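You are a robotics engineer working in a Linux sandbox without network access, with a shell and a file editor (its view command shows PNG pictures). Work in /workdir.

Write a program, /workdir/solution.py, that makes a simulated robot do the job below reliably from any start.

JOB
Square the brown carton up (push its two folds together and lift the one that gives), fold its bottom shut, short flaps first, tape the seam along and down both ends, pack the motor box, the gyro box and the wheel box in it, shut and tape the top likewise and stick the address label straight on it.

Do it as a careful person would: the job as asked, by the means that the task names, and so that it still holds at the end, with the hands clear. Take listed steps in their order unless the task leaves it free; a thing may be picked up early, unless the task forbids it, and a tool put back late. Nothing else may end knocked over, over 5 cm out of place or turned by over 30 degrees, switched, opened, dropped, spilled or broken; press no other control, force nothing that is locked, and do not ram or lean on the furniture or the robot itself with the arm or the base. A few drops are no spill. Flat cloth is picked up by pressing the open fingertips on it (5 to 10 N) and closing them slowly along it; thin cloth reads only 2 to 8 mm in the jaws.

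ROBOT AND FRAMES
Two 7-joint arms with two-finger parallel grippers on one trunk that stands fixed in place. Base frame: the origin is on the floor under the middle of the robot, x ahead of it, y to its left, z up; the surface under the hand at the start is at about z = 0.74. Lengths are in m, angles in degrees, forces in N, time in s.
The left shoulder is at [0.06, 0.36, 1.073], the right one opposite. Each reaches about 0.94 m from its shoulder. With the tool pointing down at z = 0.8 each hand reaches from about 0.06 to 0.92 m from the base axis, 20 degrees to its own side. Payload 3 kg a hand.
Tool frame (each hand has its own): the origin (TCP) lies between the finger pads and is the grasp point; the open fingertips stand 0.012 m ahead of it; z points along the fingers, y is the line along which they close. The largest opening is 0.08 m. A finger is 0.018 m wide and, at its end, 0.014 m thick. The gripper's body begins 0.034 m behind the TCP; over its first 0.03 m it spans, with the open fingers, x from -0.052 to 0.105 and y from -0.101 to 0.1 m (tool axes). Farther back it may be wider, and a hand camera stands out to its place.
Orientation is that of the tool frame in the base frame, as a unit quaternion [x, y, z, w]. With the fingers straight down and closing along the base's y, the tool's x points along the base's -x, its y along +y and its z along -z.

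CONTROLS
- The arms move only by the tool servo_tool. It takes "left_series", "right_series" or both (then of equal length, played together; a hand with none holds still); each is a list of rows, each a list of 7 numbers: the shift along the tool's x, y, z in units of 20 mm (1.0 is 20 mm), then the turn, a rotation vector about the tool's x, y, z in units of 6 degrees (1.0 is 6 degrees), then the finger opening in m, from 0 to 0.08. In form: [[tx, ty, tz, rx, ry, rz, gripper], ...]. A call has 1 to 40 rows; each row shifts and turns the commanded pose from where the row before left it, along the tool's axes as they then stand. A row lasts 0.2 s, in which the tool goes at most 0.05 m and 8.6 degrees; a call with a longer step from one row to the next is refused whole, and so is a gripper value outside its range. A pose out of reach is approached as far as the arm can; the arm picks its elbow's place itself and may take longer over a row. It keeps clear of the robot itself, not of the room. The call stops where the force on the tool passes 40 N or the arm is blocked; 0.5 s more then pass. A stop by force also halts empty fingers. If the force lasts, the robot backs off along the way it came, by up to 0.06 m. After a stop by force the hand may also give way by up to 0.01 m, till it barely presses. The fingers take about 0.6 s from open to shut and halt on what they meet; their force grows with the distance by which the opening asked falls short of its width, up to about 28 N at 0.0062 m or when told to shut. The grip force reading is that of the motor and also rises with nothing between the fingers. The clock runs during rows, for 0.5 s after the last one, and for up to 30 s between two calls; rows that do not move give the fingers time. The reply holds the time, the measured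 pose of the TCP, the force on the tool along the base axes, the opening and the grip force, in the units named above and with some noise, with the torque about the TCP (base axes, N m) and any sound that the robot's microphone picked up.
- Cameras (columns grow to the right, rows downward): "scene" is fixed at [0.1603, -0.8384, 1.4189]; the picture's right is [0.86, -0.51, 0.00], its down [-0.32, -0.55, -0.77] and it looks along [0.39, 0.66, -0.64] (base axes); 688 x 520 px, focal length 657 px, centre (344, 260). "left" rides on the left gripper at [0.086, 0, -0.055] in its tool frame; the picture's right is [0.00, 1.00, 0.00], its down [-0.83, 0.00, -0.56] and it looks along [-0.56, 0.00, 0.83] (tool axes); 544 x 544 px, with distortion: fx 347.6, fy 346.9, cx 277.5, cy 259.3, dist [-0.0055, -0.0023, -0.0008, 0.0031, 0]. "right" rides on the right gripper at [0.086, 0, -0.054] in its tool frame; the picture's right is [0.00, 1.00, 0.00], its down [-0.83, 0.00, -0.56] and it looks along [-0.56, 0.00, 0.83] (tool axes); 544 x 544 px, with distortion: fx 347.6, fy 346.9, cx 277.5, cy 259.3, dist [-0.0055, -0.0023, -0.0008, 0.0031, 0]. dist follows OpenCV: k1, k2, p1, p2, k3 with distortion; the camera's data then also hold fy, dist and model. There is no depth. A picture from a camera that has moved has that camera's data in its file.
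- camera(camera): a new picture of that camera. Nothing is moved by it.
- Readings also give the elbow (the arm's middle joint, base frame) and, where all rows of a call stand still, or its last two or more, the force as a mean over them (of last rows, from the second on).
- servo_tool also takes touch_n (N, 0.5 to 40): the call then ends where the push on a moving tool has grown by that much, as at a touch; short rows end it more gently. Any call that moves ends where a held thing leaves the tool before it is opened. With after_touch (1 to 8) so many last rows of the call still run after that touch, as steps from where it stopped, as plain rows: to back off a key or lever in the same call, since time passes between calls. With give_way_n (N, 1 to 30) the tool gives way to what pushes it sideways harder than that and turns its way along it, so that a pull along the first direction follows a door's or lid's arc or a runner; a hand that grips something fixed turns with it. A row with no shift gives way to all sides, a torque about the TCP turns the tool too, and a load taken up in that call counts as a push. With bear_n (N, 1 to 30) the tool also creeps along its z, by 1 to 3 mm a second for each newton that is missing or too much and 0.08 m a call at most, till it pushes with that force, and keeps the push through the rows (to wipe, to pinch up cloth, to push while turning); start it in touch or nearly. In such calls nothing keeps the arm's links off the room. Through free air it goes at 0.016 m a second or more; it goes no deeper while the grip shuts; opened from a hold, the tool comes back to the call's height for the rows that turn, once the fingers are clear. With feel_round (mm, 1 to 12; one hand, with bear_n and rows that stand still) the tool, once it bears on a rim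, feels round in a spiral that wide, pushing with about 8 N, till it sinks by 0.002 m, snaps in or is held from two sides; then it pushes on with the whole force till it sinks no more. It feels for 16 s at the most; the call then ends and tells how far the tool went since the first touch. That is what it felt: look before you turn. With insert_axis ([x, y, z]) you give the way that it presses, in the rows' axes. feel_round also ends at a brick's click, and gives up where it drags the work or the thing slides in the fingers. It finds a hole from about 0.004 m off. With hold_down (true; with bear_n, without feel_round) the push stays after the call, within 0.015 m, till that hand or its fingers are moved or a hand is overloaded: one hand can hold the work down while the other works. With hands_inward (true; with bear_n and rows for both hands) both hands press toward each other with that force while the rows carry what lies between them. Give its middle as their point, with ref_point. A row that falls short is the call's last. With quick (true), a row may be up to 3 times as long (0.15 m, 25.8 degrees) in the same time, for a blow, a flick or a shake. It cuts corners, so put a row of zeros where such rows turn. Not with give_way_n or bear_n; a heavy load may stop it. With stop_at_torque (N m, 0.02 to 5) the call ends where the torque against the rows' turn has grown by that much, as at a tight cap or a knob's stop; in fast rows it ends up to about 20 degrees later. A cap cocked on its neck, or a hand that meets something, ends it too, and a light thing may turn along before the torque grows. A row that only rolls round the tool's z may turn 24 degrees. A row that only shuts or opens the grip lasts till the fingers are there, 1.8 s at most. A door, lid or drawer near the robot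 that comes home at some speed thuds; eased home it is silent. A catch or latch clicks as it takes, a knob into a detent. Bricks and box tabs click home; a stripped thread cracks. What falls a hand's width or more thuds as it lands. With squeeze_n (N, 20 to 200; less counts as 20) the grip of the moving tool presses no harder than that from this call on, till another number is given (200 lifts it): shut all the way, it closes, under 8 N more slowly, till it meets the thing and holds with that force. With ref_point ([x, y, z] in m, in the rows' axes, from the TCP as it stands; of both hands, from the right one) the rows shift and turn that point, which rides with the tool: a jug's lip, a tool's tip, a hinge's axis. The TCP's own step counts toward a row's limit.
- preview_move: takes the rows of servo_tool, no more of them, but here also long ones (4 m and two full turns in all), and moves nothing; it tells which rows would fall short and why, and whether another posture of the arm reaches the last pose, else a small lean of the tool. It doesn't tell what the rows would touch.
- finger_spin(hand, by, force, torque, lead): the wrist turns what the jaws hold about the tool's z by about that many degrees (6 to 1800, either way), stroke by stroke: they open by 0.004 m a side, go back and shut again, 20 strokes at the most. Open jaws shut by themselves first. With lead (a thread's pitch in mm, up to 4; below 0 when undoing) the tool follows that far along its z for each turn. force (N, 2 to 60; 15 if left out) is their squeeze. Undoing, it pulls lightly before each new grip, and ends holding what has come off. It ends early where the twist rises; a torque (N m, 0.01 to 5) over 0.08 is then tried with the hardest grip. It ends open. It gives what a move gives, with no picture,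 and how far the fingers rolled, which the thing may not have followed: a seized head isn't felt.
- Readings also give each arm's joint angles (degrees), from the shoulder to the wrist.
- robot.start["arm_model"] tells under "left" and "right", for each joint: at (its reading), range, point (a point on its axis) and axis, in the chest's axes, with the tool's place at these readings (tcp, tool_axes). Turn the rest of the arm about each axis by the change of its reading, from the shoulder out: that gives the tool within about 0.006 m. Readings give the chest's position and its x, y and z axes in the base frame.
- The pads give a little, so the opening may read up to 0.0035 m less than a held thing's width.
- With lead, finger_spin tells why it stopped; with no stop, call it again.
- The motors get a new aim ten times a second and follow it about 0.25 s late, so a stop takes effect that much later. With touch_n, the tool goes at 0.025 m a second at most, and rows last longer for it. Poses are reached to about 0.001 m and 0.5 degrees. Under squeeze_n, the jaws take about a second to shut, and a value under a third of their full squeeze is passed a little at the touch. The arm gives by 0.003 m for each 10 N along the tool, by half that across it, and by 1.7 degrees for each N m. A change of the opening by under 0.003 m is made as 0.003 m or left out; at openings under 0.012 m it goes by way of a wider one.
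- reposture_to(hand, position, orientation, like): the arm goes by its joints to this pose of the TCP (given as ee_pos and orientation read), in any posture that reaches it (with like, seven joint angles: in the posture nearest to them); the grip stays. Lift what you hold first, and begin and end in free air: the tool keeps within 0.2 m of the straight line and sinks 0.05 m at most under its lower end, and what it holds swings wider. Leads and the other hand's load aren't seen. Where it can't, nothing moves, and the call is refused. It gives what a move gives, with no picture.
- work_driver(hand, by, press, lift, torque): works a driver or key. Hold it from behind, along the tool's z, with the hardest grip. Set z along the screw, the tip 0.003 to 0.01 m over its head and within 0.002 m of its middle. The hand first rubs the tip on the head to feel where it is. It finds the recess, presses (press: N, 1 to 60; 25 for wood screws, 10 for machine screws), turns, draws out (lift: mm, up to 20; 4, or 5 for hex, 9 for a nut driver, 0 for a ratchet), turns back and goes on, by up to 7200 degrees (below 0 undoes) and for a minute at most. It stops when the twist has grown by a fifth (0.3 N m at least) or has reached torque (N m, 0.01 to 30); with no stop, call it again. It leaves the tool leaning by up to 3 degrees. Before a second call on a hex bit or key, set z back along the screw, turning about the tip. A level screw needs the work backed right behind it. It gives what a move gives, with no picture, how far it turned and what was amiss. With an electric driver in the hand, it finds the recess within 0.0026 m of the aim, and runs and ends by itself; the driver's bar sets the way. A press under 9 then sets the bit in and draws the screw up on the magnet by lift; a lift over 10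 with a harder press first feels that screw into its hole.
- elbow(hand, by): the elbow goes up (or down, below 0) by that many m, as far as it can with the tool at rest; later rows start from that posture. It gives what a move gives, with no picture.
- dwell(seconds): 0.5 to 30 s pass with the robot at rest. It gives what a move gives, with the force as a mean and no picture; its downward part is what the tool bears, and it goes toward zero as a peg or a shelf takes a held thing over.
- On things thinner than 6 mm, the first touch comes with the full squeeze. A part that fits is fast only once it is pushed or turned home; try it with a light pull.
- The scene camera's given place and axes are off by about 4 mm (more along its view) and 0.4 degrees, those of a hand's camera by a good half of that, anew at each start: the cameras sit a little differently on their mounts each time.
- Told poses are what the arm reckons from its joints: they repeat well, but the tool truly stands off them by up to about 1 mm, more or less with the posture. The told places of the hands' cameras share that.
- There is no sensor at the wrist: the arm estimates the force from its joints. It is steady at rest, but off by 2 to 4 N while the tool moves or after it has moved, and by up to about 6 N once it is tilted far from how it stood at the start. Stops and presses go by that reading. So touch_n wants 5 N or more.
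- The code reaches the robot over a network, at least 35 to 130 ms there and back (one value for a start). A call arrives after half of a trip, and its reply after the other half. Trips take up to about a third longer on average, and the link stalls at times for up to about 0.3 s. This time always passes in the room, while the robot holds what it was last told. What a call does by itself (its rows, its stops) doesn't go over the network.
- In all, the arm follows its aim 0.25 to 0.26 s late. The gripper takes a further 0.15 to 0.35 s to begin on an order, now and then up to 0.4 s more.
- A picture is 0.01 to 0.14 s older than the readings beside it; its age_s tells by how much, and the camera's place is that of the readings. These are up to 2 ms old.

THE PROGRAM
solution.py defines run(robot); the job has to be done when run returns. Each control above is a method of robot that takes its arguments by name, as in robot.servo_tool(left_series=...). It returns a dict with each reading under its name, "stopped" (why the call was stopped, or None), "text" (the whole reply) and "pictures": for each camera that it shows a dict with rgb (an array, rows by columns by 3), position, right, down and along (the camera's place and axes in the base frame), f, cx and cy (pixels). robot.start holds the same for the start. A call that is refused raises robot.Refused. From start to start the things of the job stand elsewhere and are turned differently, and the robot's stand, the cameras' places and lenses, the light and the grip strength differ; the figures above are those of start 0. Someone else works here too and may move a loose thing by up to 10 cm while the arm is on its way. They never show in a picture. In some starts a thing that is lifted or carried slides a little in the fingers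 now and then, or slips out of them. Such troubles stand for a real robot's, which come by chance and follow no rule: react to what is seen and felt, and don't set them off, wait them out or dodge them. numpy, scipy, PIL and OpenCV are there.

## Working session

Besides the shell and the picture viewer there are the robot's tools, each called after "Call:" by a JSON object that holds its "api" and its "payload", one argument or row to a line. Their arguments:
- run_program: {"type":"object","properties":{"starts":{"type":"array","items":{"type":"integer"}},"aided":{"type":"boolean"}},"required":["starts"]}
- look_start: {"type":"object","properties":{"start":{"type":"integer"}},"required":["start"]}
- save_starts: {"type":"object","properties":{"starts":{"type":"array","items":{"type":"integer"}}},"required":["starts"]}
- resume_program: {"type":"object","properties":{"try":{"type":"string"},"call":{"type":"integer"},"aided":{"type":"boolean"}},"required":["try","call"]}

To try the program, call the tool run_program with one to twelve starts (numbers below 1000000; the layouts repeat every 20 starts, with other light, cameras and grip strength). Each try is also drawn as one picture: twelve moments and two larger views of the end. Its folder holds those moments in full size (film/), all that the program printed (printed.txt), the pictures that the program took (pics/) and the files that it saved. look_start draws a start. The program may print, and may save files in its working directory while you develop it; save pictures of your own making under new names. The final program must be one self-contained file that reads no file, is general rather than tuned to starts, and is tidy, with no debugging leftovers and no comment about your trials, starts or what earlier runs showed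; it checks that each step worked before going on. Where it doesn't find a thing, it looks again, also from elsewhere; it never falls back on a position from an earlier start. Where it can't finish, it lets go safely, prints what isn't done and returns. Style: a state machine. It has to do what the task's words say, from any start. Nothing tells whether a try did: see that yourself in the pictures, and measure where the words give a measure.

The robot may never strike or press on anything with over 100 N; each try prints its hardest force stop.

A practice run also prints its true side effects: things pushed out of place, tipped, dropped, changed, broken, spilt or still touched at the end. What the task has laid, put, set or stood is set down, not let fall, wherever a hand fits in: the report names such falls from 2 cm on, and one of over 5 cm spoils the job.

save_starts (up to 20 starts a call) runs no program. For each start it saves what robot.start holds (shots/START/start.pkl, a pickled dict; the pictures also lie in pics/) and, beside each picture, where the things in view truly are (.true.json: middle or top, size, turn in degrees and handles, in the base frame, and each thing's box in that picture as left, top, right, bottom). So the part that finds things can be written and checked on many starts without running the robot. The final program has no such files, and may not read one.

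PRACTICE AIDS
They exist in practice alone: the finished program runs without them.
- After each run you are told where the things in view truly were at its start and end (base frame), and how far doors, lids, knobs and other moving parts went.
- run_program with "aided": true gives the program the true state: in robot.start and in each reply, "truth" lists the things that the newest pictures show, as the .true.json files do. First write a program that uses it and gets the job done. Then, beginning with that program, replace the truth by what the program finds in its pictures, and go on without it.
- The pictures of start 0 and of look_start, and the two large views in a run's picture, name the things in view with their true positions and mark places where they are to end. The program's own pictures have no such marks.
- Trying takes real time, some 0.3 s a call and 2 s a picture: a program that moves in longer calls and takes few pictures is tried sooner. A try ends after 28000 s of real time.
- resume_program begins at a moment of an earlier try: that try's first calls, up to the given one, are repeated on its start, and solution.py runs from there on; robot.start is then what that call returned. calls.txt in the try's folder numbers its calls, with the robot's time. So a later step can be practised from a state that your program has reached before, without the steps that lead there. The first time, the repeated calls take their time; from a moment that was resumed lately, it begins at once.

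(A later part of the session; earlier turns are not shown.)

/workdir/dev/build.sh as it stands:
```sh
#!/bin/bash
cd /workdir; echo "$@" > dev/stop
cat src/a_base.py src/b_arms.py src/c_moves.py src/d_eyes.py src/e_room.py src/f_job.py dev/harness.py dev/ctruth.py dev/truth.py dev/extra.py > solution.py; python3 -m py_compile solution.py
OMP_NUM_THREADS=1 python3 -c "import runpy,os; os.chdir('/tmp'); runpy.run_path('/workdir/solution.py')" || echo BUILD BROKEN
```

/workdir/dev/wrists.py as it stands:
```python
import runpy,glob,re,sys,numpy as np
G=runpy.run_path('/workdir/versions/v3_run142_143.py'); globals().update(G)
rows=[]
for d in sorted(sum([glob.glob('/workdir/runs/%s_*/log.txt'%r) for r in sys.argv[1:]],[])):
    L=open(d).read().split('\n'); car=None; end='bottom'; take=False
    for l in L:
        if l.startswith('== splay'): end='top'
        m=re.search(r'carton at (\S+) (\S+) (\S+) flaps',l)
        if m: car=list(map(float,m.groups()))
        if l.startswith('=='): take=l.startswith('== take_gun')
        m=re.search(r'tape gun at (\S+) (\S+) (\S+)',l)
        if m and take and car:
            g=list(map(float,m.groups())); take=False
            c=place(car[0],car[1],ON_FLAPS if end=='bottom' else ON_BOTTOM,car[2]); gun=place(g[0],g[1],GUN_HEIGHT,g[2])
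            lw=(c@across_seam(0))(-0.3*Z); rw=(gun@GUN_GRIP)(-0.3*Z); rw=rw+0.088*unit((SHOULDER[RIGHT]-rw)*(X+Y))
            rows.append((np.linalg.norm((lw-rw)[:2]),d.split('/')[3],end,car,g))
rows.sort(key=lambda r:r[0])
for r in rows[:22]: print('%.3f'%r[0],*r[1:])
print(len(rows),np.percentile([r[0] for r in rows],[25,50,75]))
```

Call:
{"api": "run_program", "payload": {
  "starts": [263,283,303,323],
  "aided": true
}}

```text
start 263: the program ran to its end; ended at 1064 s after 492 calls; force stops 0; side effects: none; picture: runs/146_start263/film.png
truly, at the start (base frame, m): brown carton middle [0.412, -0.197, 0.742], turned -111.0 degrees; motor box middle [0.349, -0.014, 0.758], turned 5.0 degrees; brown carton inside top [0.376, -0.184, 0.811], turned -111.0 degrees; gyro box middle [0.351, 0.104, 0.753], turned -38.0 degrees; wheel box middle [0.46, 0.068, 0.755], turned 69.0 degrees; address label middle [0.558, -0.007, 0.815], turned -116.0 degrees; brown carton back top flap middle [0.438, -0.352, 0.75], turned to 0.0 degrees (shut 90.0, open 0.0); brown carton back wall middle [0.364, -0.324, 0.75], turned to 178.0 degrees (shut 90.0, open 0.0); brown carton back bottom flap middle [0.29, -0.295, 0.75], turned to 0.0 degrees (shut 90.0, open 0.0); brown carton right bottom flap middle [0.284, -0.323, 0.744], turned to -0.0 degrees (shut 90.0, open 0.0); brown carton front top flap middle [0.486, -0.225, 0.742], turned to 0.0 degrees (shut 90.0, open 0.0); brown carton left top flap middle [0.492, -0.198, 0.748], turned to 0.0 degrees (shut 90.0, open 0.0); red tape gun middle [0.437, -0.499, 0.769], turned -7.0 degrees; brown carton left wall middle [0.422, -0.172, 0.748], turned to 2.0 degrees (shut 90.0, open 0.0); label feeder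 middle [0.592, -0.024, 0.777], turned -116.0 degrees; brown carton front bottom flap middle [0.338, -0.169, 0.742], turned to 0.0 degrees (shut 90.0, open 0.0)
truly, at the end (base frame, m): brown carton middle [0.454, -0.188, 0.786], turned 28.0 degrees; address label middle [0.483, -0.214, 0.833], turned -62.0 degrees; red tape gun middle [0.431, -0.495, 0.769], turned -7.0 degrees; new propeller middle [0.449, -0.66, 0.765], turned 0.0 degrees; brown carton left top flap middle [0.432, -0.277, 0.827], turned to 89.9 degrees (shut 90.0, open 0.0); brown carton back top flap middle [0.505, -0.279, 0.831], turned to 89.9 degrees (shut 90.0, open 0.0); brown carton back wall middle [0.521, -0.309, 0.786], turned to 91.4 degrees (shut 90.0, open 0.0); brown carton left wall middle [0.402, -0.294, 0.786], turned to 88.5 degrees (shut 90.0, open 0.0); brown carton front top flap middle [0.47, -0.219, 0.831], turned to 90.2 degrees (shut 90.0, open 0.0); brown carton right top flap middle [0.543, -0.22, 0.827], turned to 89.9 degrees (shut 90.0, open 0.0); thick washer middle [0.354, -0.752, 0.751], turned 90.0 degrees; label feeder middle [0.592, -0.024, 0.777], turned -116.0 degrees; knurled nut middle [0.354, -0.804, 0.753], turned 90.0 degrees
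truly, parts that move: brown carton back top flap turns from 90 (shut) to 0 (open) degrees: 0 at the start, -84.4 to 90.4 on the way, 89.9 at the end; brown carton back wall turns from 90 (shut) to 0 (open) degrees: 178 at the start, 45.6 to 178 on the way, 91.4 at the end; brown carton back bottom flap turns from 90 (shut) to 0 (open) degrees: 0 at the start, -1.5 to 90.4 on the way, 90 at the end; brown carton right bottom flap turns from 90 (shut) to 0 (open) degrees: -0 at the start, -0 to 151.7 on the way, 89.7 at the end; brown carton front top flap turns from 90 (shut) to 0 (open) degrees: 0 at the start, -83.1 to 90.4 on the way, 90.2 at the end; brown carton left top flap turns from 90 (shut) to 0 (open) degrees: 0 at the start, 0 to 103.8 on the way, 89.9 at the end; brown carton left wall turns from 90 (shut) to 0 (open) degrees: 2 at the start, 2 to 134.4 on the way, 88.5 at the end; brown carton front bottom flap turns from 90 (shut) to 0 (open) degrees: 0 at the start, 0 to 90.5 on the way, 90 at the end

start 283: the program ran to its end; ended at 1071 s after 524 calls; force stops 0; side effects: none; picture: runs/146_start283/film.png
truly, at the start (base frame, m): brown carton middle [0.412, -0.197, 0.742], turned -111.0 degrees; motor box middle [0.349, -0.014, 0.758], turned 5.0 degrees; brown carton inside top [0.376, -0.184, 0.811], turned -111.0 degrees; gyro box middle [0.351, 0.104, 0.753], turned -38.0 degrees; wheel box middle [0.46, 0.069, 0.755], turned 69.0 degrees; address label middle [0.558, -0.007, 0.815], turned -116.0 degrees; brown carton back top flap middle [0.438, -0.351, 0.75], turned to 0.0 degrees (shut 90.0, open 0.0); label feeder middle [0.592, -0.023, 0.777], turned -116.0 degrees; brown carton right top flap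 middle [0.425, -0.376, 0.744], turned to -0.0 degrees (shut 90.0, open 0.0); brown carton front top flap middle [0.486, -0.225, 0.742], turned to 0.0 degrees (shut 90.0, open 0.0); brown carton left top flap middle [0.492, -0.198, 0.748], turned to 0.0 degrees (shut 90.0, open 0.0); red tape gun middle [0.437, -0.499, 0.769], turned -7.0 degrees; brown carton back wall middle [0.364, -0.323, 0.75], turned to 178.0 degrees (shut 90.0, open 0.0); brown carton right wall middle [0.354, -0.349, 0.744], turned to 2.0 degrees (shut 90.0, open 0.0); brown carton left wall middle [0.422, -0.171, 0.748], turned to 2.0 degrees (shut 90.0, open 0.0); carton leaflet middle [0.802, -0.236, 0.873], turned -85.0 degrees
truly, at the end (base frame, m): brown carton middle [0.455, -0.186, 0.786], turned 28.0 degrees; address label middle [0.472, -0.219, 0.833], turned -61.0 degrees; red tape gun middle [0.431, -0.495, 0.769], turned -7.0 degrees; new propeller middle [0.449, -0.66, 0.765], turned 0.0 degrees; brown carton left top flap middle [0.434, -0.276, 0.827], turned to 89.8 degrees (shut 90.0, open 0.0); brown carton back top flap middle [0.507, -0.276, 0.831], turned to 89.9 degrees (shut 90.0, open 0.0); brown carton back wall middle [0.524, -0.307, 0.786], turned to 91.5 degrees (shut 90.0, open 0.0); brown carton left wall middle [0.404, -0.293, 0.786], turned to 88.5 degrees (shut 90.0, open 0.0); brown carton front top flap middle [0.471, -0.217, 0.831], turned to 90.2 degrees (shut 90.0, open 0.0); brown carton right top flap middle [0.544, -0.218, 0.827], turned to 89.8 degrees (shut 90.0, open 0.0); thick washer middle [0.354, -0.752, 0.751], turned 90.0 degrees; yellow video lead middle [0.63, 0.425, 0.743]; label feeder middle [0.592, -0.023, 0.777], turned -116.0 degrees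; knurled nut middle [0.354, -0.804, 0.753], turned 90.0 degrees
truly, parts that move: brown carton back top flap turns from 90 (shut) to 0 (open) degrees: 0 at the start, -84.5 to 90.4 on the way, 89.9 at the end; brown carton right top flap turns from 90 (shut) to 0 (open) degrees: -0 at the start, -0 to 101.8 on the way, 89.8 at the end; brown carton front top flap turns from 90 (shut) to 0 (open) degrees: 0 at the start, -81.9 to 90.4 on the way, 90.2 at the end; brown carton left top flap turns from 90 (shut) to 0 (open) degrees: 0 at the start, 0 to 103.8 on the way, 89.8 at the end; brown carton back wall turns from 90 (shut) to 0 (open) degrees: 178 at the start, 46.1 to 178 on the way, 91.5 at the end; brown carton right wall turns from 90 (shut) to 0 (open) degrees: 2 at the start, 2 to 133.9 on the way, 88.5 at the end; brown carton left wall turns from 90 (shut) to 0 (open) degrees: 2 at the start, 2 to 133.9 on the way, 88.5 at the end; brown carton back bottom flap turns from 90 (shut) to 0 (open) degrees: 0 at the start, -1.5 to 90.4 on the way, 90 at the end

start 303: the program ran to its end; ended at 1436 s after 689 calls; force stops 0; side effects: none; picture: runs/146_start303/film.png
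truly, at the start (base frame, m): brown carton middle [0.412, -0.197, 0.742], turned -111.0 degrees; motor box middle [0.349, -0.014, 0.758], turned 5.0 degrees; brown carton inside top [0.376, -0.184, 0.811], turned -111.0 degrees; gyro box middle [0.351, 0.104, 0.753], turned -38.0 degrees; wheel box middle [0.46, 0.068, 0.755], turned 69.0 degrees; address label middle [0.558, -0.007, 0.815], turned -116.0 degrees; brown carton back top flap middle [0.438, -0.352, 0.75], turned to 0.0 degrees (shut 90.0, open 0.0); red tape gun middle [0.437, -0.499, 0.769], turned -7.0 degrees; label feeder middle [0.592, -0.024, 0.777], turned -116.0 degrees; brown carton front top flap middle [0.486, -0.225, 0.742], turned to 0.0 degrees (shut 90.0, open 0.0); brown carton left top flap middle [0.492, -0.198, 0.748], turned to 0.0 degrees (shut 90.0, open 0.0); brown carton back wall middle [0.364, -0.324, 0.75], turned to 178.0 degrees (shut 90.0, open 0.0); carton leaflet middle [0.802, -0.236, 0.873], turned -85.0 degrees; brown carton left wall middle [0.422, -0.172, 0.748], turned to 2.0 degrees (shut 90.0, open 0.0); brown carton back bottom flap middle [0.29, -0.295, 0.75], turned to 0.0 degrees (shut 90.0, open 0.0); brown carton left bottom flap middle [0.351, -0.145, 0.748], turned to 0.0 degrees (shut 90.0, open 0.0)
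truly, at the end (base frame, m): brown carton middle [0.456, -0.186, 0.786], turned 28.0 degrees; address label middle [0.472, -0.221, 0.833], turned -62.0 degrees; red tape gun middle [0.409, -0.496, 0.769], turned -4.0 degrees; new propeller middle [0.449, -0.66, 0.765], turned 0.0 degrees; brown carton left top flap middle [0.435, -0.275, 0.827], turned to 89.9 degrees (shut 90.0, open 0.0); brown carton back top flap middle [0.508, -0.276, 0.831], turned to 89.9 degrees (shut 90.0, open 0.0); brown carton back wall middle [0.524, -0.307, 0.786], turned to 91.2 degrees (shut 90.0, open 0.0); brown carton left wall middle [0.405, -0.292, 0.786], turned to 88.8 degrees (shut 90.0, open 0.0); brown carton front top flap middle [0.473, -0.216, 0.831], turned to 90.2 degrees (shut 90.0, open 0.0); brown carton right top flap middle [0.545, -0.217, 0.827], turned to 89.9 degrees (shut 90.0, open 0.0); thick washer middle [0.354, -0.752, 0.751], turned 90.0 degrees; yellow video lead middle [0.63, 0.425, 0.743]; label feeder middle [0.592, -0.024, 0.777], turned -116.0 degrees; knurled nut middle [0.354, -0.804, 0.753], turned 90.0 degrees
truly, parts that move: brown carton back top flap turns from 90 (shut) to 0 (open) degrees: 0 at the start, -83.9 to 90.4 on the way, 89.9 at the end; brown carton front top flap turns from 90 (shut) to 0 (open) degrees: 0 at the start, -82.7 to 90.4 on the way, 90.2 at the end; brown carton left top flap turns from 90 (shut) to 0 (open) degrees: 0 at the start, 0 to 103.8 on the way, 89.9 at the end; brown carton back wall turns from 90 (shut) to 0 (open) degrees: 178 at the start, 46.2 to 178 on the way, 91.2 at the end; brown carton left wall turns from 90 (shut) to 0 (open) degrees: 2 at the start, 2 to 133.8 on the way, 88.8 at the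 end; brown carton back bottom flap turns from 90 (shut) to 0 (open) degrees: 0 at the start, -1.6 to 90.4 on the way, 90 at the end; brown carton left bottom flap turns from 90 (shut) to 0 (open) degrees: 0 at the start, 0 to 155.2 on the way, 89.7 at the end; brown carton front bottom flap turns from 90 (shut) to 0 (open) degrees: 0 at the start, 0 to 90.5 on the way, 90 at the end

start 323: the program ran to its end; ended at 1355 s after 669 calls; force stops 2, the hardest at 40 N; side effects: none; picture: runs/146_start323/film.png
truly, at the start (base frame, m): motor box middle [0.349, -0.014, 0.758], turned 5.0 degrees; brown carton inside top [0.376, -0.184, 0.811], turned -111.0 degrees; gyro box middle [0.351, 0.104, 0.753], turned -38.0 degrees; wheel box middle [0.46, 0.068, 0.755], turned 69.0 degrees; address label middle [0.558, -0.007, 0.815], turned -116.0 degrees; label feeder middle [0.592, -0.024, 0.777], turned -116.0 degrees; brown carton back top flap middle [0.438, -0.352, 0.75], turned to 0.0 degrees (shut 90.0, open 0.0); brown carton front top flap middle [0.486, -0.225, 0.742], turned to 0.0 degrees (shut 90.0, open 0.0); brown carton left top flap middle [0.492, -0.198, 0.748], turned to 0.0 degrees (shut 90.0, open 0.0); brown carton right top flap middle [0.425, -0.376, 0.744], turned to -0.0 degrees (shut 90.0, open 0.0); brown carton back wall middle [0.364, -0.324, 0.75], turned to 178.0 degrees (shut 90.0, open 0.0); brown carton left wall middle [0.422, -0.172, 0.748], turned to 2.0 degrees (shut 90.0, open 0.0); brown carton right wall middle [0.354, -0.35, 0.744], turned to 2.0 degrees (shut 90.0, open 0.0); red tape gun middle [0.437, -0.499, 0.769], turned -7.0 degrees; brown carton back bottom flap middle [0.29, -0.295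, 0.75], turned to 0.0 degrees (shut 90.0, open 0.0); brown carton left bottom flap middle [0.351, -0.145, 0.748], turned to 0.0 degrees (shut 90.0, open 0.0)
truly, at the end (base frame, m): brown carton middle [0.456, -0.189, 0.786], turned 29.0 degrees; address label middle [0.479, -0.219, 0.833], turned -60.0 degrees; red tape gun middle [0.438, -0.497, 0.769], turned -6.0 degrees; new propeller middle [0.449, -0.66, 0.765], turned 0.0 degrees; brown carton left top flap middle [0.437, -0.278, 0.827], turned to 89.9 degrees (shut 90.0, open 0.0); brown carton back top flap middle [0.51, -0.278, 0.831], turned to 89.9 degrees (shut 90.0, open 0.0); brown carton left wall middle [0.407, -0.296, 0.786], turned to 88.6 degrees (shut 90.0, open 0.0); brown carton back wall middle [0.527, -0.308, 0.786], turned to 91.4 degrees (shut 90.0, open 0.0); brown carton front top flap middle [0.473, -0.219, 0.831], turned to 90.2 degrees (shut 90.0, open 0.0); brown carton right top flap middle [0.547, -0.219, 0.827], turned to 89.9 degrees (shut 90.0, open 0.0); thick washer middle [0.354, -0.752, 0.751], turned 90.0 degrees; yellow video lead middle [0.63, 0.425, 0.743]; label feeder middle [0.592, -0.023, 0.777], turned -116.0 degrees; knurled nut middle [0.354, -0.804, 0.753], turned 90.0 degrees
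truly, parts that move: brown carton back top flap turns from 90 (shut) to 0 (open) degrees: 0 at the start, -83.4 to 90.4 on the way, 89.9 at the end; brown carton front top flap turns from 90 (shut) to 0 (open) degrees: 0 at the start, -85.4 to 90.4 on the way, 90.2 at the end; brown carton left top flap turns from 90 (shut) to 0 (open) degrees: 0 at the start, 0 to 100.4 on the way, 89.9 at the end; brown carton right top flap turns from 90 (shut) to 0 (open) degrees: -0 at the start, -0 to 101.7 on the way, 89.9 at the end; brown carton back wall turns from 90 (shut) to 0 (open) degrees: 178 at the start, 45.8 to 178 on the way, 91.4 at the end; brown carton left wall turns from 90 (shut) to 0 (open) degrees: 2 at the start, 2 to 134.2 on the way, 88.6 at the end; brown carton right wall turns from 90 (shut) to 0 (open) degrees: 2 at the start, 2 to 134.2 on the way, 88.6 at the end; brown carton back bottom flap turns from 90 (shut) to 0 (open) degrees: 0 at the start, -1.6 to 90.4 on the way, 90 at the end
```

```bash
cd /workdir && cp versions/v3_run142_143.py solution.py; for d in runs/146_*; do echo "## $d"; grep "ODD\|STOP\|NOTE\|^[a-z_]*: \|^end\|roller" $d/log.txt | cut -c1-190; done; python3 dev/wrists.py 146
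```

```text
## runs/146_start263
   roller skew 0 slid 6.4 gap 23.8
   ODD 411 servo_tool tape:2422>tape:1958>roll_tape_on:1981 the right upper arm leant on something, up to 11 N
   roller skew 0 slid 5.6 gap 23.5
end 490 1064.1 not done: []
## runs/146_start283
   roller skew 0 slid 2.5 gap 24.4
   roller skew 0 slid 0.2 gap 24.9
end 522 1070.6 not done: []
## runs/146_start303
tape: the tape gun has tipped in the fingers
check_tape: the tape does not hold the seam from end to end
   roller skew 0 slid 2.0 gap 21.8
tape: the tape did not stick
check_tape: the tape does not hold the seam from end to end
   roller skew 0 slid 4.5 gap 23.3
   roller skew 0 slid 4.5 gap 23.3
end 687 1435.9 not done: []
## runs/146_start323
   roller skew 0 slid 0.7 gap 22.6
   STOP 217 stopped in row 17 (right hand): the held thing left the tool; the commanded pose is now the measured one
put_gun_back: a thing has slipped out of the fingers
put_gun_back: the tape gun was not found
   STOP 284 stopped in row 11 (right hand): the force on the tool passed its limit at 40 N (the readings are from after the stop); the commanded pose is now the measured one
find_gun: a move was stopped in row 11 (right hand): the force on the tool passed its limit at 40 N
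   STOP 313 stopped in row 3 (right hand): the force on the tool passed its limit at 40 N (the readings are from after the stop); the commanded pose is now the measured one
find_gun: a move was stopped in row 3 (right hand): the force on the tool passed its limit at 40 N
   roller skew 0 slid 2.0 gap 22.9
end 667 1355.3 not done: []
0.253 146_start323 top [0.487, -0.249, 29.0] [0.389, -0.51, -6.0]
0.256 146_start303 top [0.49, -0.247, 28.0] [0.36, -0.513, -5.0]
0.258 146_start283 top [0.487, -0.245, 28.0] [0.381, -0.508, -7.0]
0.258 146_start263 top [0.486, -0.246, 27.0] [0.378, -0.506, -7.0]
0.283 146_start323 bottom [0.561, -0.309, 3.0] [0.383, -0.509, -7.0]
0.285 146_start263 bottom [0.56, -0.307, 3.0] [0.382, -0.509, -7.0]
0.285 146_start283 bottom [0.559, -0.307, 3.0] [0.384, -0.51, -7.0]
0.286 146_start303 bottom [0.565, -0.309, 3.0] [0.382, -0.511, -7.0]
0.294 146_start303 bottom [0.568, -0.31, 2.0] [0.37, -0.514, -6.0]
0.303 146_start303 bottom [0.604, -0.306, 5.0] [0.364, -0.513, -5.0]
10 [0.2576096  0.28418302 0.28588805]
```

```bash
cd /workdir && bash dev/build.sh && sed -n 1981p solution.py
```

```text
        roller.go((-end + 0.002, top + 0.0055, -50), (-end - 0.007, top + 0.009, -55), (-end - 0.017, top + 0.004, -55),
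```

Call:
{"api": "run_program", "payload": {
  "starts": [282,285,286,287,288,290,291,292,294,295,296,297],
  "aided": true
}}

```text
start 282: the program ran to its end; ended at 1141 s after 562 calls; force stops 4, the hardest at 40 N; side effects: none; picture: runs/147_start282/film.png
truly, at the start (base frame, m): motor box middle [0.446, 0.088, 0.758], turned 33.0 degrees; brown carton inside top [0.501, -0.103, 0.811], turned -80.0 degrees; gyro box middle [0.455, 0.21, 0.753], turned 88.0 degrees; wheel box middle [0.644, 0.141, 0.755], turned 132.0 degrees; address label middle [0.699, 0.009, 0.815], turned -102.0 degrees; red tape gun middle [0.566, -0.394, 0.769], turned 18.0 degrees; brown carton back bottom flap middle [0.486, -0.243, 0.75], turned to 0.0 degrees (shut 90.0, open 0.0); brown carton back wall middle [0.563, -0.229, 0.75], turned to 178.0 degrees (shut 90.0, open 0.0); brown carton right bottom flap middle [0.495, -0.269, 0.744], turned to -0.0 degrees (shut 90.0, open 0.0); brown carton back top flap middle [0.641, -0.214, 0.75], turned to 0.0 degrees (shut 90.0, open 0.0); brown carton right top flap middle [0.642, -0.242, 0.744], turned to -0.0 degrees (shut 90.0, open 0.0); label feeder middle [0.736, 0.001, 0.777], turned -102.0 degrees; brown carton front bottom flap middle [0.461, -0.11, 0.742], turned to 0.0 degrees (shut 90.0, open 0.0); brown carton left bottom flap middle [0.46, -0.082, 0.748], turned to 0.0 degrees (shut 90.0, open 0.0); brown carton left wall middle [0.534, -0.069, 0.748], turned to 2.0 degrees (shut 90.0, open 0.0); brown carton left top flap middle [0.608, -0.055, 0.748], turned to 0.0 degrees (shut 90.0, open 0.0)
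truly, at the end (base frame, m): brown carton middle [0.454, -0.071, 0.786], turned 17.0 degrees; address label middle [0.699, 0.009, 0.815], turned -102.0 degrees; new propeller middle [0.549, -0.56, 0.765], turned 0.0 degrees; thick washer middle [0.454, -0.652, 0.751], turned 90.0 degrees; red tape gun middle [0.516, -0.33, 0.769], turned -120.0 degrees; knurled nut middle [0.454, -0.704, 0.753], turned 90.0 degrees; spinner cone middle [0.454, -0.764, 0.771], turned 90.0 degrees; brown carton front top flap middle [0.462, -0.097, 0.852], turned to 52.2 degrees (shut 90.0, open 0.0); brown carton back wall middle [0.497, -0.203, 0.786], turned to 91.4 degrees (shut 90.0, open 0.0); brown carton right top flap middle [0.535, -0.12, 0.828], turned to 87.8 degrees (shut 90.0, open 0.0)
truly, parts that move: brown carton back bottom flap turns from 90 (shut) to 0 (open) degrees: 0 at the start, -1.6 to 90.4 on the way, 90.1 at the end; brown carton back wall turns from 90 (shut) to 0 (open) degrees: 178 at the start, 46.6 to 178 on the way, 91.4 at the end; brown carton right bottom flap turns from 90 (shut) to 0 (open) degrees: -0 at the start, -0 to 154.5 on the way, 89.8 at the end; brown carton back top flap turns from 90 (shut) to 0 (open) degrees: 0 at the start, -85.4 to 90.4 on the way, 52.1 at the end; brown carton right top flap turns from 90 (shut) to 0 (open) degrees: -0 at the start, -0 to 100.5 on the way, 87.8 at the end; brown carton front bottom flap turns from 90 (shut) to 0 (open) degrees: 0 at the start, 0 to 90.5 on the way, 90.1 at the end; brown carton left bottom flap turns from 90 (shut) to 0 (open) degrees: 0 at the start, 0 to 155.5 on the way, 89.7 at the end; brown carton left wall turns from 90 (shut) to 0 (open) degrees: 2 at the start,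 2 to 133.4 on the way, 88.6 at the end

start 285: the program ran to its end; ended at 1012 s after 494 calls; force stops 0; side effects: none; picture: runs/147_start285/film.png
truly, at the start (base frame, m): brown carton middle [0.524, -0.072, 0.742], turned -90.0 degrees; motor box middle [0.421, 0.07, 0.758], turned 76.0 degrees; brown carton inside top [0.485, -0.072, 0.811], turned -90.0 degrees; gyro box middle [0.385, 0.201, 0.753], turned 51.0 degrees; wheel box middle [0.554, 0.21, 0.755], turned -134.0 degrees; address label middle [0.647, 0.13, 0.815], turned -90.0 degrees; label feeder middle [0.685, 0.13, 0.777], turned -90.0 degrees; brown carton back top flap middle [0.603, -0.207, 0.75], turned to 0.0 degrees (shut 90.0, open 0.0); brown carton right top flap middle [0.599, -0.235, 0.744], turned to -0.0 degrees (shut 90.0, open 0.0); brown carton back wall middle [0.524, -0.207, 0.75], turned to 178.0 degrees (shut 90.0, open 0.0); brown carton left wall middle [0.524, -0.045, 0.748], turned to 2.0 degrees (shut 90.0, open 0.0); brown carton right wall middle [0.524, -0.235, 0.744], turned to 2.0 degrees (shut 90.0, open 0.0); brown carton left bottom flap middle [0.449, -0.045, 0.748], turned to 0.0 degrees (shut 90.0, open 0.0); brown carton left top flap middle [0.599, -0.045, 0.748], turned to 0.0 degrees (shut 90.0, open 0.0); red tape gun middle [0.553, -0.426, 0.769], turned 2.0 degrees; brown carton back bottom flap middle [0.445, -0.207, 0.75], turned to 0.0 degrees (shut 90.0, open 0.0)
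truly, at the end (base frame, m): brown carton middle [0.484, -0.084, 0.786], turned 20.0 degrees; address label middle [0.494, -0.119, 0.833], turned -69.0 degrees; new propeller middle [0.549, -0.56, 0.765], turned 0.0 degrees; red tape gun middle [0.543, -0.423, 0.769], turned 3.0 degrees; thick washer middle [0.454, -0.652, 0.751], turned 90.0 degrees; knurled nut middle [0.454, -0.704, 0.753], turned 90.0 degrees; spinner cone middle [0.454, -0.764, 0.771], turned 90.0 degrees; brown carton back top flap middle [0.524, -0.181, 0.831], turned to 89.9 degrees (shut 90.0, open 0.0); brown carton left top flap middle [0.451, -0.17, 0.827], turned to 89.9 degrees (shut 90.0, open 0.0); brown carton back wall middle [0.536, -0.213, 0.786], turned to 91.3 degrees (shut 90.0, open 0.0); brown carton front top flap middle [0.496, -0.116, 0.831], turned to 90.2 degrees (shut 90.0, open 0.0); brown carton left wall middle [0.419, -0.182, 0.786], turned to 88.7 degrees (shut 90.0, open 0.0)
truly, parts that move: brown carton back top flap turns from 90 (shut) to 0 (open) degrees: 0 at the start, -85.6 to 90.4 on the way, 89.9 at the end; brown carton right top flap turns from 90 (shut) to 0 (open) degrees: -0 at the start, -0 to 101.9 on the way, 89.9 at the end; brown carton back wall turns from 90 (shut) to 0 (open) degrees: 178 at the start, 46.2 to 178 on the way, 91.3 at the end; brown carton left wall turns from 90 (shut) to 0 (open) degrees: 2 at the start, 2 to 133.8 on the way, 88.7 at the end; brown carton right wall turns from 90 (shut) to 0 (open) degrees: 2 at the start, 2 to 133.8 on the way, 88.7 at the end; brown carton left bottom flap turns from 90 (shut) to 0 (open) degrees: 0 at the start, 0 to 155.5 on the way, 89.7 at the end; brown carton left top flap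 turns from 90 (shut) to 0 (open) degrees: 0 at the start, 0 to 103.9 on the way, 89.9 at the end; brown carton back bottom flap turns from 90 (shut) to 0 (open) degrees: 0 at the start, -1.7 to 90.4 on the way, 90 at the end

start 286: the program ran to its end; ended at 1128 s after 548 calls; force stops 0; side effects: none; picture: runs/147_start286/film.png
truly, at the start (base frame, m): brown carton middle [0.498, -0.112, 0.742], turned -95.0 degrees; motor box middle [0.377, 0.095, 0.758], turned -157.0 degrees; brown carton inside top [0.46, -0.108, 0.811], turned -95.0 degrees; gyro box middle [0.496, 0.084, 0.753], turned 31.0 degrees; wheel box middle [0.512, 0.195, 0.755], turned -133.0 degrees; address label middle [0.63, 0.109, 0.815], turned -59.0 degrees; label feeder middle [0.663, 0.128, 0.777], turned -59.0 degrees; brown carton back top flap middle [0.564, -0.253, 0.75], turned to 0.0 degrees (shut 90.0, open 0.0); red tape gun middle [0.59, -0.449, 0.769], turned -9.0 degrees; brown carton back wall middle [0.486, -0.246, 0.75], turned to 178.0 degrees (shut 90.0, open 0.0); brown carton front top flap middle [0.577, -0.119, 0.742], turned to 0.0 degrees (shut 90.0, open 0.0); carton leaflet middle [0.874, -0.14, 0.873], turned -90.0 degrees; brown carton left top flap middle [0.576, -0.091, 0.748], turned to 0.0 degrees (shut 90.0, open 0.0); brown carton back bottom flap middle [0.407, -0.238, 0.75], turned to 0.0 degrees (shut 90.0, open 0.0); brown carton left wall middle [0.501, -0.084, 0.748], turned to 2.0 degrees (shut 90.0, open 0.0); brown carton front bottom flap middle [0.42, -0.104, 0.742], turned to 0.0 degrees (shut 90.0, open 0.0)
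truly, at the end (base frame, m): brown carton middle [0.495, -0.102, 0.786], turned 18.0 degrees; address label middle [0.51, -0.136, 0.833], turned -72.0 degrees; new propeller middle [0.499, -0.56, 0.765], turned 0.0 degrees; thick washer middle [0.404, -0.652, 0.751], turned 90.0 degrees; red tape gun middle [0.582, -0.446, 0.769], turned -9.0 degrees; knurled nut middle [0.404, -0.704, 0.753], turned 90.0 degrees; label feeder middle [0.663, 0.128, 0.777], turned -59.0 degrees; spinner cone middle [0.404, -0.764, 0.771], turned 90.0 degrees; brown carton back top flap middle [0.529, -0.2, 0.831], turned to 89.9 degrees (shut 90.0, open 0.0); brown carton left top flap middle [0.457, -0.186, 0.827], turned to 89.9 degrees (shut 90.0, open 0.0); brown carton back wall middle [0.54, -0.233, 0.786], turned to 91.3 degrees (shut 90.0, open 0.0); brown carton left wall middle [0.425, -0.197, 0.786], turned to 88.7 degrees (shut 90.0, open 0.0)
truly, parts that move: brown carton back top flap turns from 90 (shut) to 0 (open) degrees: 0 at the start, -83.9 to 90.4 on the way, 89.9 at the end; brown carton back wall turns from 90 (shut) to 0 (open) degrees: 178 at the start, 46.1 to 178 on the way, 91.3 at the end; brown carton front top flap turns from 90 (shut) to 0 (open) degrees: 0 at the start, -85.9 to 90.4 on the way, 90.3 at the end; brown carton left top flap turns from 90 (shut) to 0 (open) degrees: 0 at the start, 0 to 100.3 on the way, 89.9 at the end; brown carton back bottom flap turns from 90 (shut) to 0 (open) degrees: 0 at the start, -1.6 to 90.4 on the way, 90 at the end; brown carton left wall turns from 90 (shut) to 0 (open) degrees: 2 at the start, 2 to 133.9 on the way, 88.7 at the end; brown carton front bottom flap turns from 90 (shut) to 0 (open)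 degrees: 0 at the start, 0 to 90.5 on the way, 90 at the end; brown carton left bottom flap turns from 90 (shut) to 0 (open) degrees: 0 at the start, 0 to 155.5 on the way, 89.7 at the end

start 287: the program ran to its end; ended at 977 s after 470 calls; force stops 0; side effects: none; picture: runs/147_start287/film.png
truly, at the start (base frame, m): brown carton middle [0.477, -0.15, 0.742], turned -34.0 degrees; motor box middle [0.399, 0.09, 0.758], turned -112.0 degrees; brown carton inside top [0.456, -0.182, 0.811], turned -34.0 degrees; gyro box middle [0.395, 0.19, 0.753], turned -49.0 degrees; wheel box middle [0.516, 0.189, 0.755], turned 9.0 degrees; address label middle [0.607, 0.17, 0.815], turned -90.0 degrees; label feeder middle [0.645, 0.17, 0.777], turned -90.0 degrees; brown carton back bottom flap middle [0.546, -0.29, 0.75], turned to 0.0 degrees (shut 90.0, open 0.0); brown carton right bottom flap middle [0.571, -0.302, 0.744], turned to -0.0 degrees (shut 90.0, open 0.0); red tape gun middle [0.508, -0.439, 0.769], turned 9.0 degrees; brown carton back wall middle [0.59, -0.224, 0.75], turned to 178.0 degrees (shut 90.0, open 0.0); brown carton front bottom flap middle [0.434, -0.216, 0.742], turned to 0.0 degrees (shut 90.0, open 0.0); brown carton left bottom flap middle [0.413, -0.197, 0.748], turned to 0.0 degrees (shut 90.0, open 0.0); brown carton left wall middle [0.454, -0.134, 0.748], turned to 2.0 degrees (shut 90.0, open 0.0); brown carton back top flap middle [0.633, -0.158, 0.75], turned to 0.0 degrees (shut 90.0, open 0.0); brown carton front top flap middle [0.521, -0.084, 0.742], turned to 0.0 degrees (shut 90.0, open 0.0)
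truly, at the end (base frame, m): brown carton middle [0.499, -0.08, 0.786], turned 20.0 degrees; address label middle [0.527, -0.106, 0.833], turned -71.0 degrees; new propeller middle [0.499, -0.56, 0.765], turned 0.0 degrees; red tape gun middle [0.501, -0.438, 0.769], turned 10.0 degrees; thick washer middle [0.404, -0.652, 0.751], turned 90.0 degrees; label feeder middle [0.645, 0.17, 0.777], turned -90.0 degrees; knurled nut middle [0.404, -0.704, 0.753], turned 90.0 degrees; spinner cone middle [0.404, -0.764, 0.771], turned 90.0 degrees; brown carton back top flap middle [0.538, -0.176, 0.831], turned to 89.9 degrees (shut 90.0, open 0.0); brown carton front top flap middle [0.511, -0.112, 0.831], turned to 90.2 degrees (shut 90.0, open 0.0); brown carton left top flap middle [0.466, -0.165, 0.827], turned to 89.9 degrees (shut 90.0, open 0.0); brown carton back wall middle [0.55, -0.209, 0.786], turned to 91.4 degrees (shut 90.0, open 0.0)
truly, parts that move: brown carton back bottom flap turns from 90 (shut) to 0 (open) degrees: 0 at the start, -1.6 to 90.5 on the way, 90 at the end; brown carton right bottom flap turns from 90 (shut) to 0 (open) degrees: -0 at the start, -0 to 155 on the way, 89.7 at the end; brown carton back wall turns from 90 (shut) to 0 (open) degrees: 178 at the start, 46.1 to 178 on the way, 91.4 at the end; brown carton front bottom flap turns from 90 (shut) to 0 (open) degrees: 0 at the start, 0 to 90.6 on the way, 90 at the end; brown carton left bottom flap turns from 90 (shut) to 0 (open) degrees: 0 at the start, 0 to 155.5 on the way, 89.7 at the end; brown carton left wall turns from 90 (shut) to 0 (open) degrees: 2 at the start, 2 to 133.9 on the way, 88.6 at the end; brown carton back top flap turns from 90 (shut) to 0 (open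) degrees: 0 at the start, -84.4 to 90.4 on the way, 89.9 at the end; brown carton front top flap turns from 90 (shut) to 0 (open) degrees: 0 at the start, -83.7 to 90.4 on the way, 90.2 at the end

start 288: the program ran to its end; ended at 1094 s after 496 calls; force stops 0; side effects: none; picture: runs/147_start288/film.png
truly, at the start (base frame, m): brown carton middle [0.568, -0.171, 0.742], turned -94.0 degrees; motor box middle [0.57, -0.021, 0.758], turned -176.0 degrees; brown carton inside top [0.529, -0.168, 0.811], turned -94.0 degrees; gyro box middle [0.449, 0.087, 0.753], turned -58.0 degrees; wheel box middle [0.548, 0.074, 0.755], turned 148.0 degrees; address label middle [0.68, 0.056, 0.815], turned -82.0 degrees; brown carton back bottom flap middle [0.479, -0.299, 0.75], turned to 0.0 degrees (shut 90.0, open 0.0); brown carton front bottom flap middle [0.489, -0.165, 0.742], turned to 0.0 degrees (shut 90.0, open 0.0); brown carton back wall middle [0.557, -0.305, 0.75], turned to 178.0 degrees (shut 90.0, open 0.0); brown carton left bottom flap middle [0.495, -0.137, 0.748], turned to 0.0 degrees (shut 90.0, open 0.0); brown carton left wall middle [0.57, -0.143, 0.748], turned to 2.0 degrees (shut 90.0, open 0.0); brown carton back top flap middle [0.636, -0.311, 0.75], turned to 0.0 degrees (shut 90.0, open 0.0); label feeder middle [0.717, 0.061, 0.777], turned -82.0 degrees; brown carton front top flap middle [0.647, -0.177, 0.742], turned to 0.0 degrees (shut 90.0, open 0.0); brown carton left top flap middle [0.645, -0.149, 0.748], turned to 0.0 degrees (shut 90.0, open 0.0); red tape gun middle [0.587, -0.509, 0.769], turned 13.0 degrees
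truly, at the end (base frame, m): brown carton middle [0.517, -0.159, 0.786], turned 11.0 degrees; address label middle [0.527, -0.195, 0.833], turned -79.0 degrees; red tape gun middle [0.584, -0.506, 0.769], turned 14.0 degrees; new propeller middle [0.549, -0.66, 0.765], turned 0.0 degrees; brown carton back top flap middle [0.539, -0.261, 0.831], turned to 89.8 degrees (shut 90.0, open 0.0); brown carton left top flap middle [0.47, -0.238, 0.827], turned to 89.8 degrees (shut 90.0, open 0.0); brown carton back wall middle [0.545, -0.295, 0.786], turned to 91.3 degrees (shut 90.0, open 0.0); thick washer middle [0.454, -0.752, 0.751], turned 90.0 degrees; brown carton left wall middle [0.436, -0.245, 0.786], turned to 88.7 degrees (shut 90.0, open 0.0); brown carton front top flap middle [0.523, -0.193, 0.831], turned to 90.2 degrees (shut 90.0, open 0.0); brown carton right top flap middle [0.592, -0.216, 0.827], turned to 89.9 degrees (shut 90.0, open 0.0); knurled nut middle [0.454, -0.804, 0.753], turned 90.0 degrees; label feeder middle [0.717, 0.061, 0.777], turned -82.0 degrees
truly, parts that move: brown carton back bottom flap turns from 90 (shut) to 0 (open) degrees: 0 at the start, -1.6 to 90.6 on the way, 90 at the end; brown carton front bottom flap turns from 90 (shut) to 0 (open) degrees: 0 at the start, 0 to 90.7 on the way, 90 at the end; brown carton back wall turns from 90 (shut) to 0 (open) degrees: 178 at the start, 45.3 to 178 on the way, 91.3 at the end; brown carton left bottom flap turns from 90 (shut) to 0 (open) degrees: 0 at the start, 0 to 155.8 on the way, 89.7 at the end; brown carton left wall turns from 90 (shut) to 0 (open) degrees: 2 at the start, 2 to 134.7 on the way, 88.7 at the end; brown carton back top flap turns from 90 (shut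) to 0 (open) degrees: 0 at the start, -85 to 90.4 on the way, 89.8 at the end; brown carton front top flap turns from 90 (shut) to 0 (open) degrees: 0 at the start, -84.2 to 90.4 on the way, 90.2 at the end; brown carton left top flap turns from 90 (shut) to 0 (open) degrees: 0 at the start, 0 to 100.9 on the way, 89.8 at the end

start 290: the program ran to its end; ended at 1094 s after 506 calls; force stops 1, the hardest at 40 N; side effects: none; picture: runs/147_start290/film.png
truly, at the start (base frame, m): motor box middle [0.33, -0.038, 0.758], turned 9.0 degrees; brown carton inside top [0.502, -0.144, 0.811], turned -100.0 degrees; gyro box middle [0.334, 0.056, 0.753], turned 173.0 degrees; wheel box middle [0.422, 0.136, 0.755], turned -86.0 degrees; address label middle [0.576, 0.076, 0.815], turned -78.0 degrees; label feeder middle [0.613, 0.084, 0.777], turned -78.0 degrees; brown carton back bottom flap middle [0.438, -0.27, 0.75], turned to 0.0 degrees (shut 90.0, open 0.0); brown carton back wall middle [0.516, -0.284, 0.75], turned to 178.0 degrees (shut 90.0, open 0.0); brown carton right bottom flap middle [0.437, -0.297, 0.744], turned to -0.0 degrees (shut 90.0, open 0.0); brown carton right wall middle [0.511, -0.311, 0.744], turned to 2.0 degrees (shut 90.0, open 0.0); brown carton back top flap middle [0.594, -0.298, 0.75], turned to 0.0 degrees (shut 90.0, open 0.0); brown carton front bottom flap middle [0.462, -0.137, 0.742], turned to 0.0 degrees (shut 90.0, open 0.0); brown carton left bottom flap middle [0.471, -0.11, 0.748], turned to 0.0 degrees (shut 90.0, open 0.0); brown carton left wall middle [0.545, -0.124, 0.748], turned to 2.0 degrees (shut 90.0, open 0.0); red tape gun middle [0.491, -0.454, 0.769], turned 12.0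 degrees; brown carton front top flap middle [0.618, -0.165, 0.742], turned to 0.0 degrees (shut 90.0, open 0.0)
truly, at the end (base frame, m): brown carton middle [0.433, -0.051, 0.786], turned 22.0 degrees; address label middle [0.456, -0.082, 0.833], turned -68.0 degrees; new propeller middle [0.449, -0.61, 0.765], turned 0.0 degrees; red tape gun middle [0.489, -0.453, 0.769], turned 12.0 degrees; label feeder middle [0.613, 0.084, 0.777], turned -78.0 degrees; thick washer middle [0.354, -0.702, 0.751], turned 90.0 degrees; brown carton front top flap middle [0.446, -0.083, 0.831], turned to 90.2 degrees (shut 90.0, open 0.0); knurled nut middle [0.354, -0.754, 0.753], turned 90.0 degrees; brown carton right top flap middle [0.519, -0.092, 0.827], turned to 89.9 degrees (shut 90.0, open 0.0); spinner cone middle [0.354, -0.814, 0.771], turned 90.0 degrees; brown carton right wall middle [0.55, -0.078, 0.786], turned to 88.4 degrees (shut 90.0, open 0.0)
truly, parts that move: brown carton back bottom flap turns from 90 (shut) to 0 (open) degrees: 0 at the start, -1.6 to 90.5 on the way, 90 at the end; brown carton back wall turns from 90 (shut) to 0 (open) degrees: 178 at the start, 46 to 178 on the way, 91.6 at the end; brown carton right bottom flap turns from 90 (shut) to 0 (open) degrees: -0 at the start, -0 to 154.1 on the way, 89.7 at the end; brown carton right wall turns from 90 (shut) to 0 (open) degrees: 2 at the start, 2 to 134 on the way, 88.4 at the end; brown carton back top flap turns from 90 (shut) to 0 (open) degrees: 0 at the start, -83.5 to 90.4 on the way, 89.8 at the end; brown carton front bottom flap turns from 90 (shut) to 0 (open) degrees: 0 at the start, 0 to 90.5 on the way, 90 at the end; brown carton left bottom flap turns from 90 (shut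) to 0 (open) degrees: 0 at the start, 0 to 156 on the way, 89.7 at the end; brown carton left wall turns from 90 (shut) to 0 (open) degrees: 2 at the start, 2 to 134 on the way, 88.4 at the end

start 291: the program ran to its end; ended at 1097 s after 536 calls; force stops 2, the hardest at 40 N; side effects: none; picture: runs/147_start291/film.png
truly, at the start (base frame, m): brown carton middle [0.424, -0.122, 0.742], turned -90.0 degrees; motor box middle [0.583, -0.055, 0.758], turned -111.0 degrees; brown carton inside top [0.385, -0.122, 0.811], turned -90.0 degrees; gyro box middle [0.323, 0.13, 0.753], turned 126.0 degrees; wheel box middle [0.467, 0.164, 0.755], turned 139.0 degrees; address label middle [0.547, 0.08, 0.815], turned -90.0 degrees; label feeder middle [0.585, 0.08, 0.777], turned -90.0 degrees; brown carton back top flap middle [0.503, -0.257, 0.75], turned to 0.0 degrees (shut 90.0, open 0.0); red tape gun middle [0.453, -0.476, 0.769], turned 2.0 degrees; brown carton back wall middle [0.424, -0.257, 0.75], turned to 178.0 degrees (shut 90.0, open 0.0); carton leaflet middle [0.818, -0.21, 0.873], turned -90.0 degrees; brown carton left top flap middle [0.499, -0.095, 0.748], turned to 0.0 degrees (shut 90.0, open 0.0); brown carton back bottom flap middle [0.345, -0.257, 0.75], turned to 0.0 degrees (shut 90.0, open 0.0); brown carton front top flap middle [0.503, -0.122, 0.742], turned to 0.0 degrees (shut 90.0, open 0.0); brown carton left wall middle [0.424, -0.095, 0.748], turned to 2.0 degrees (shut 90.0, open 0.0); new propeller middle [0.449, -0.61, 0.765], turned 0.0 degrees
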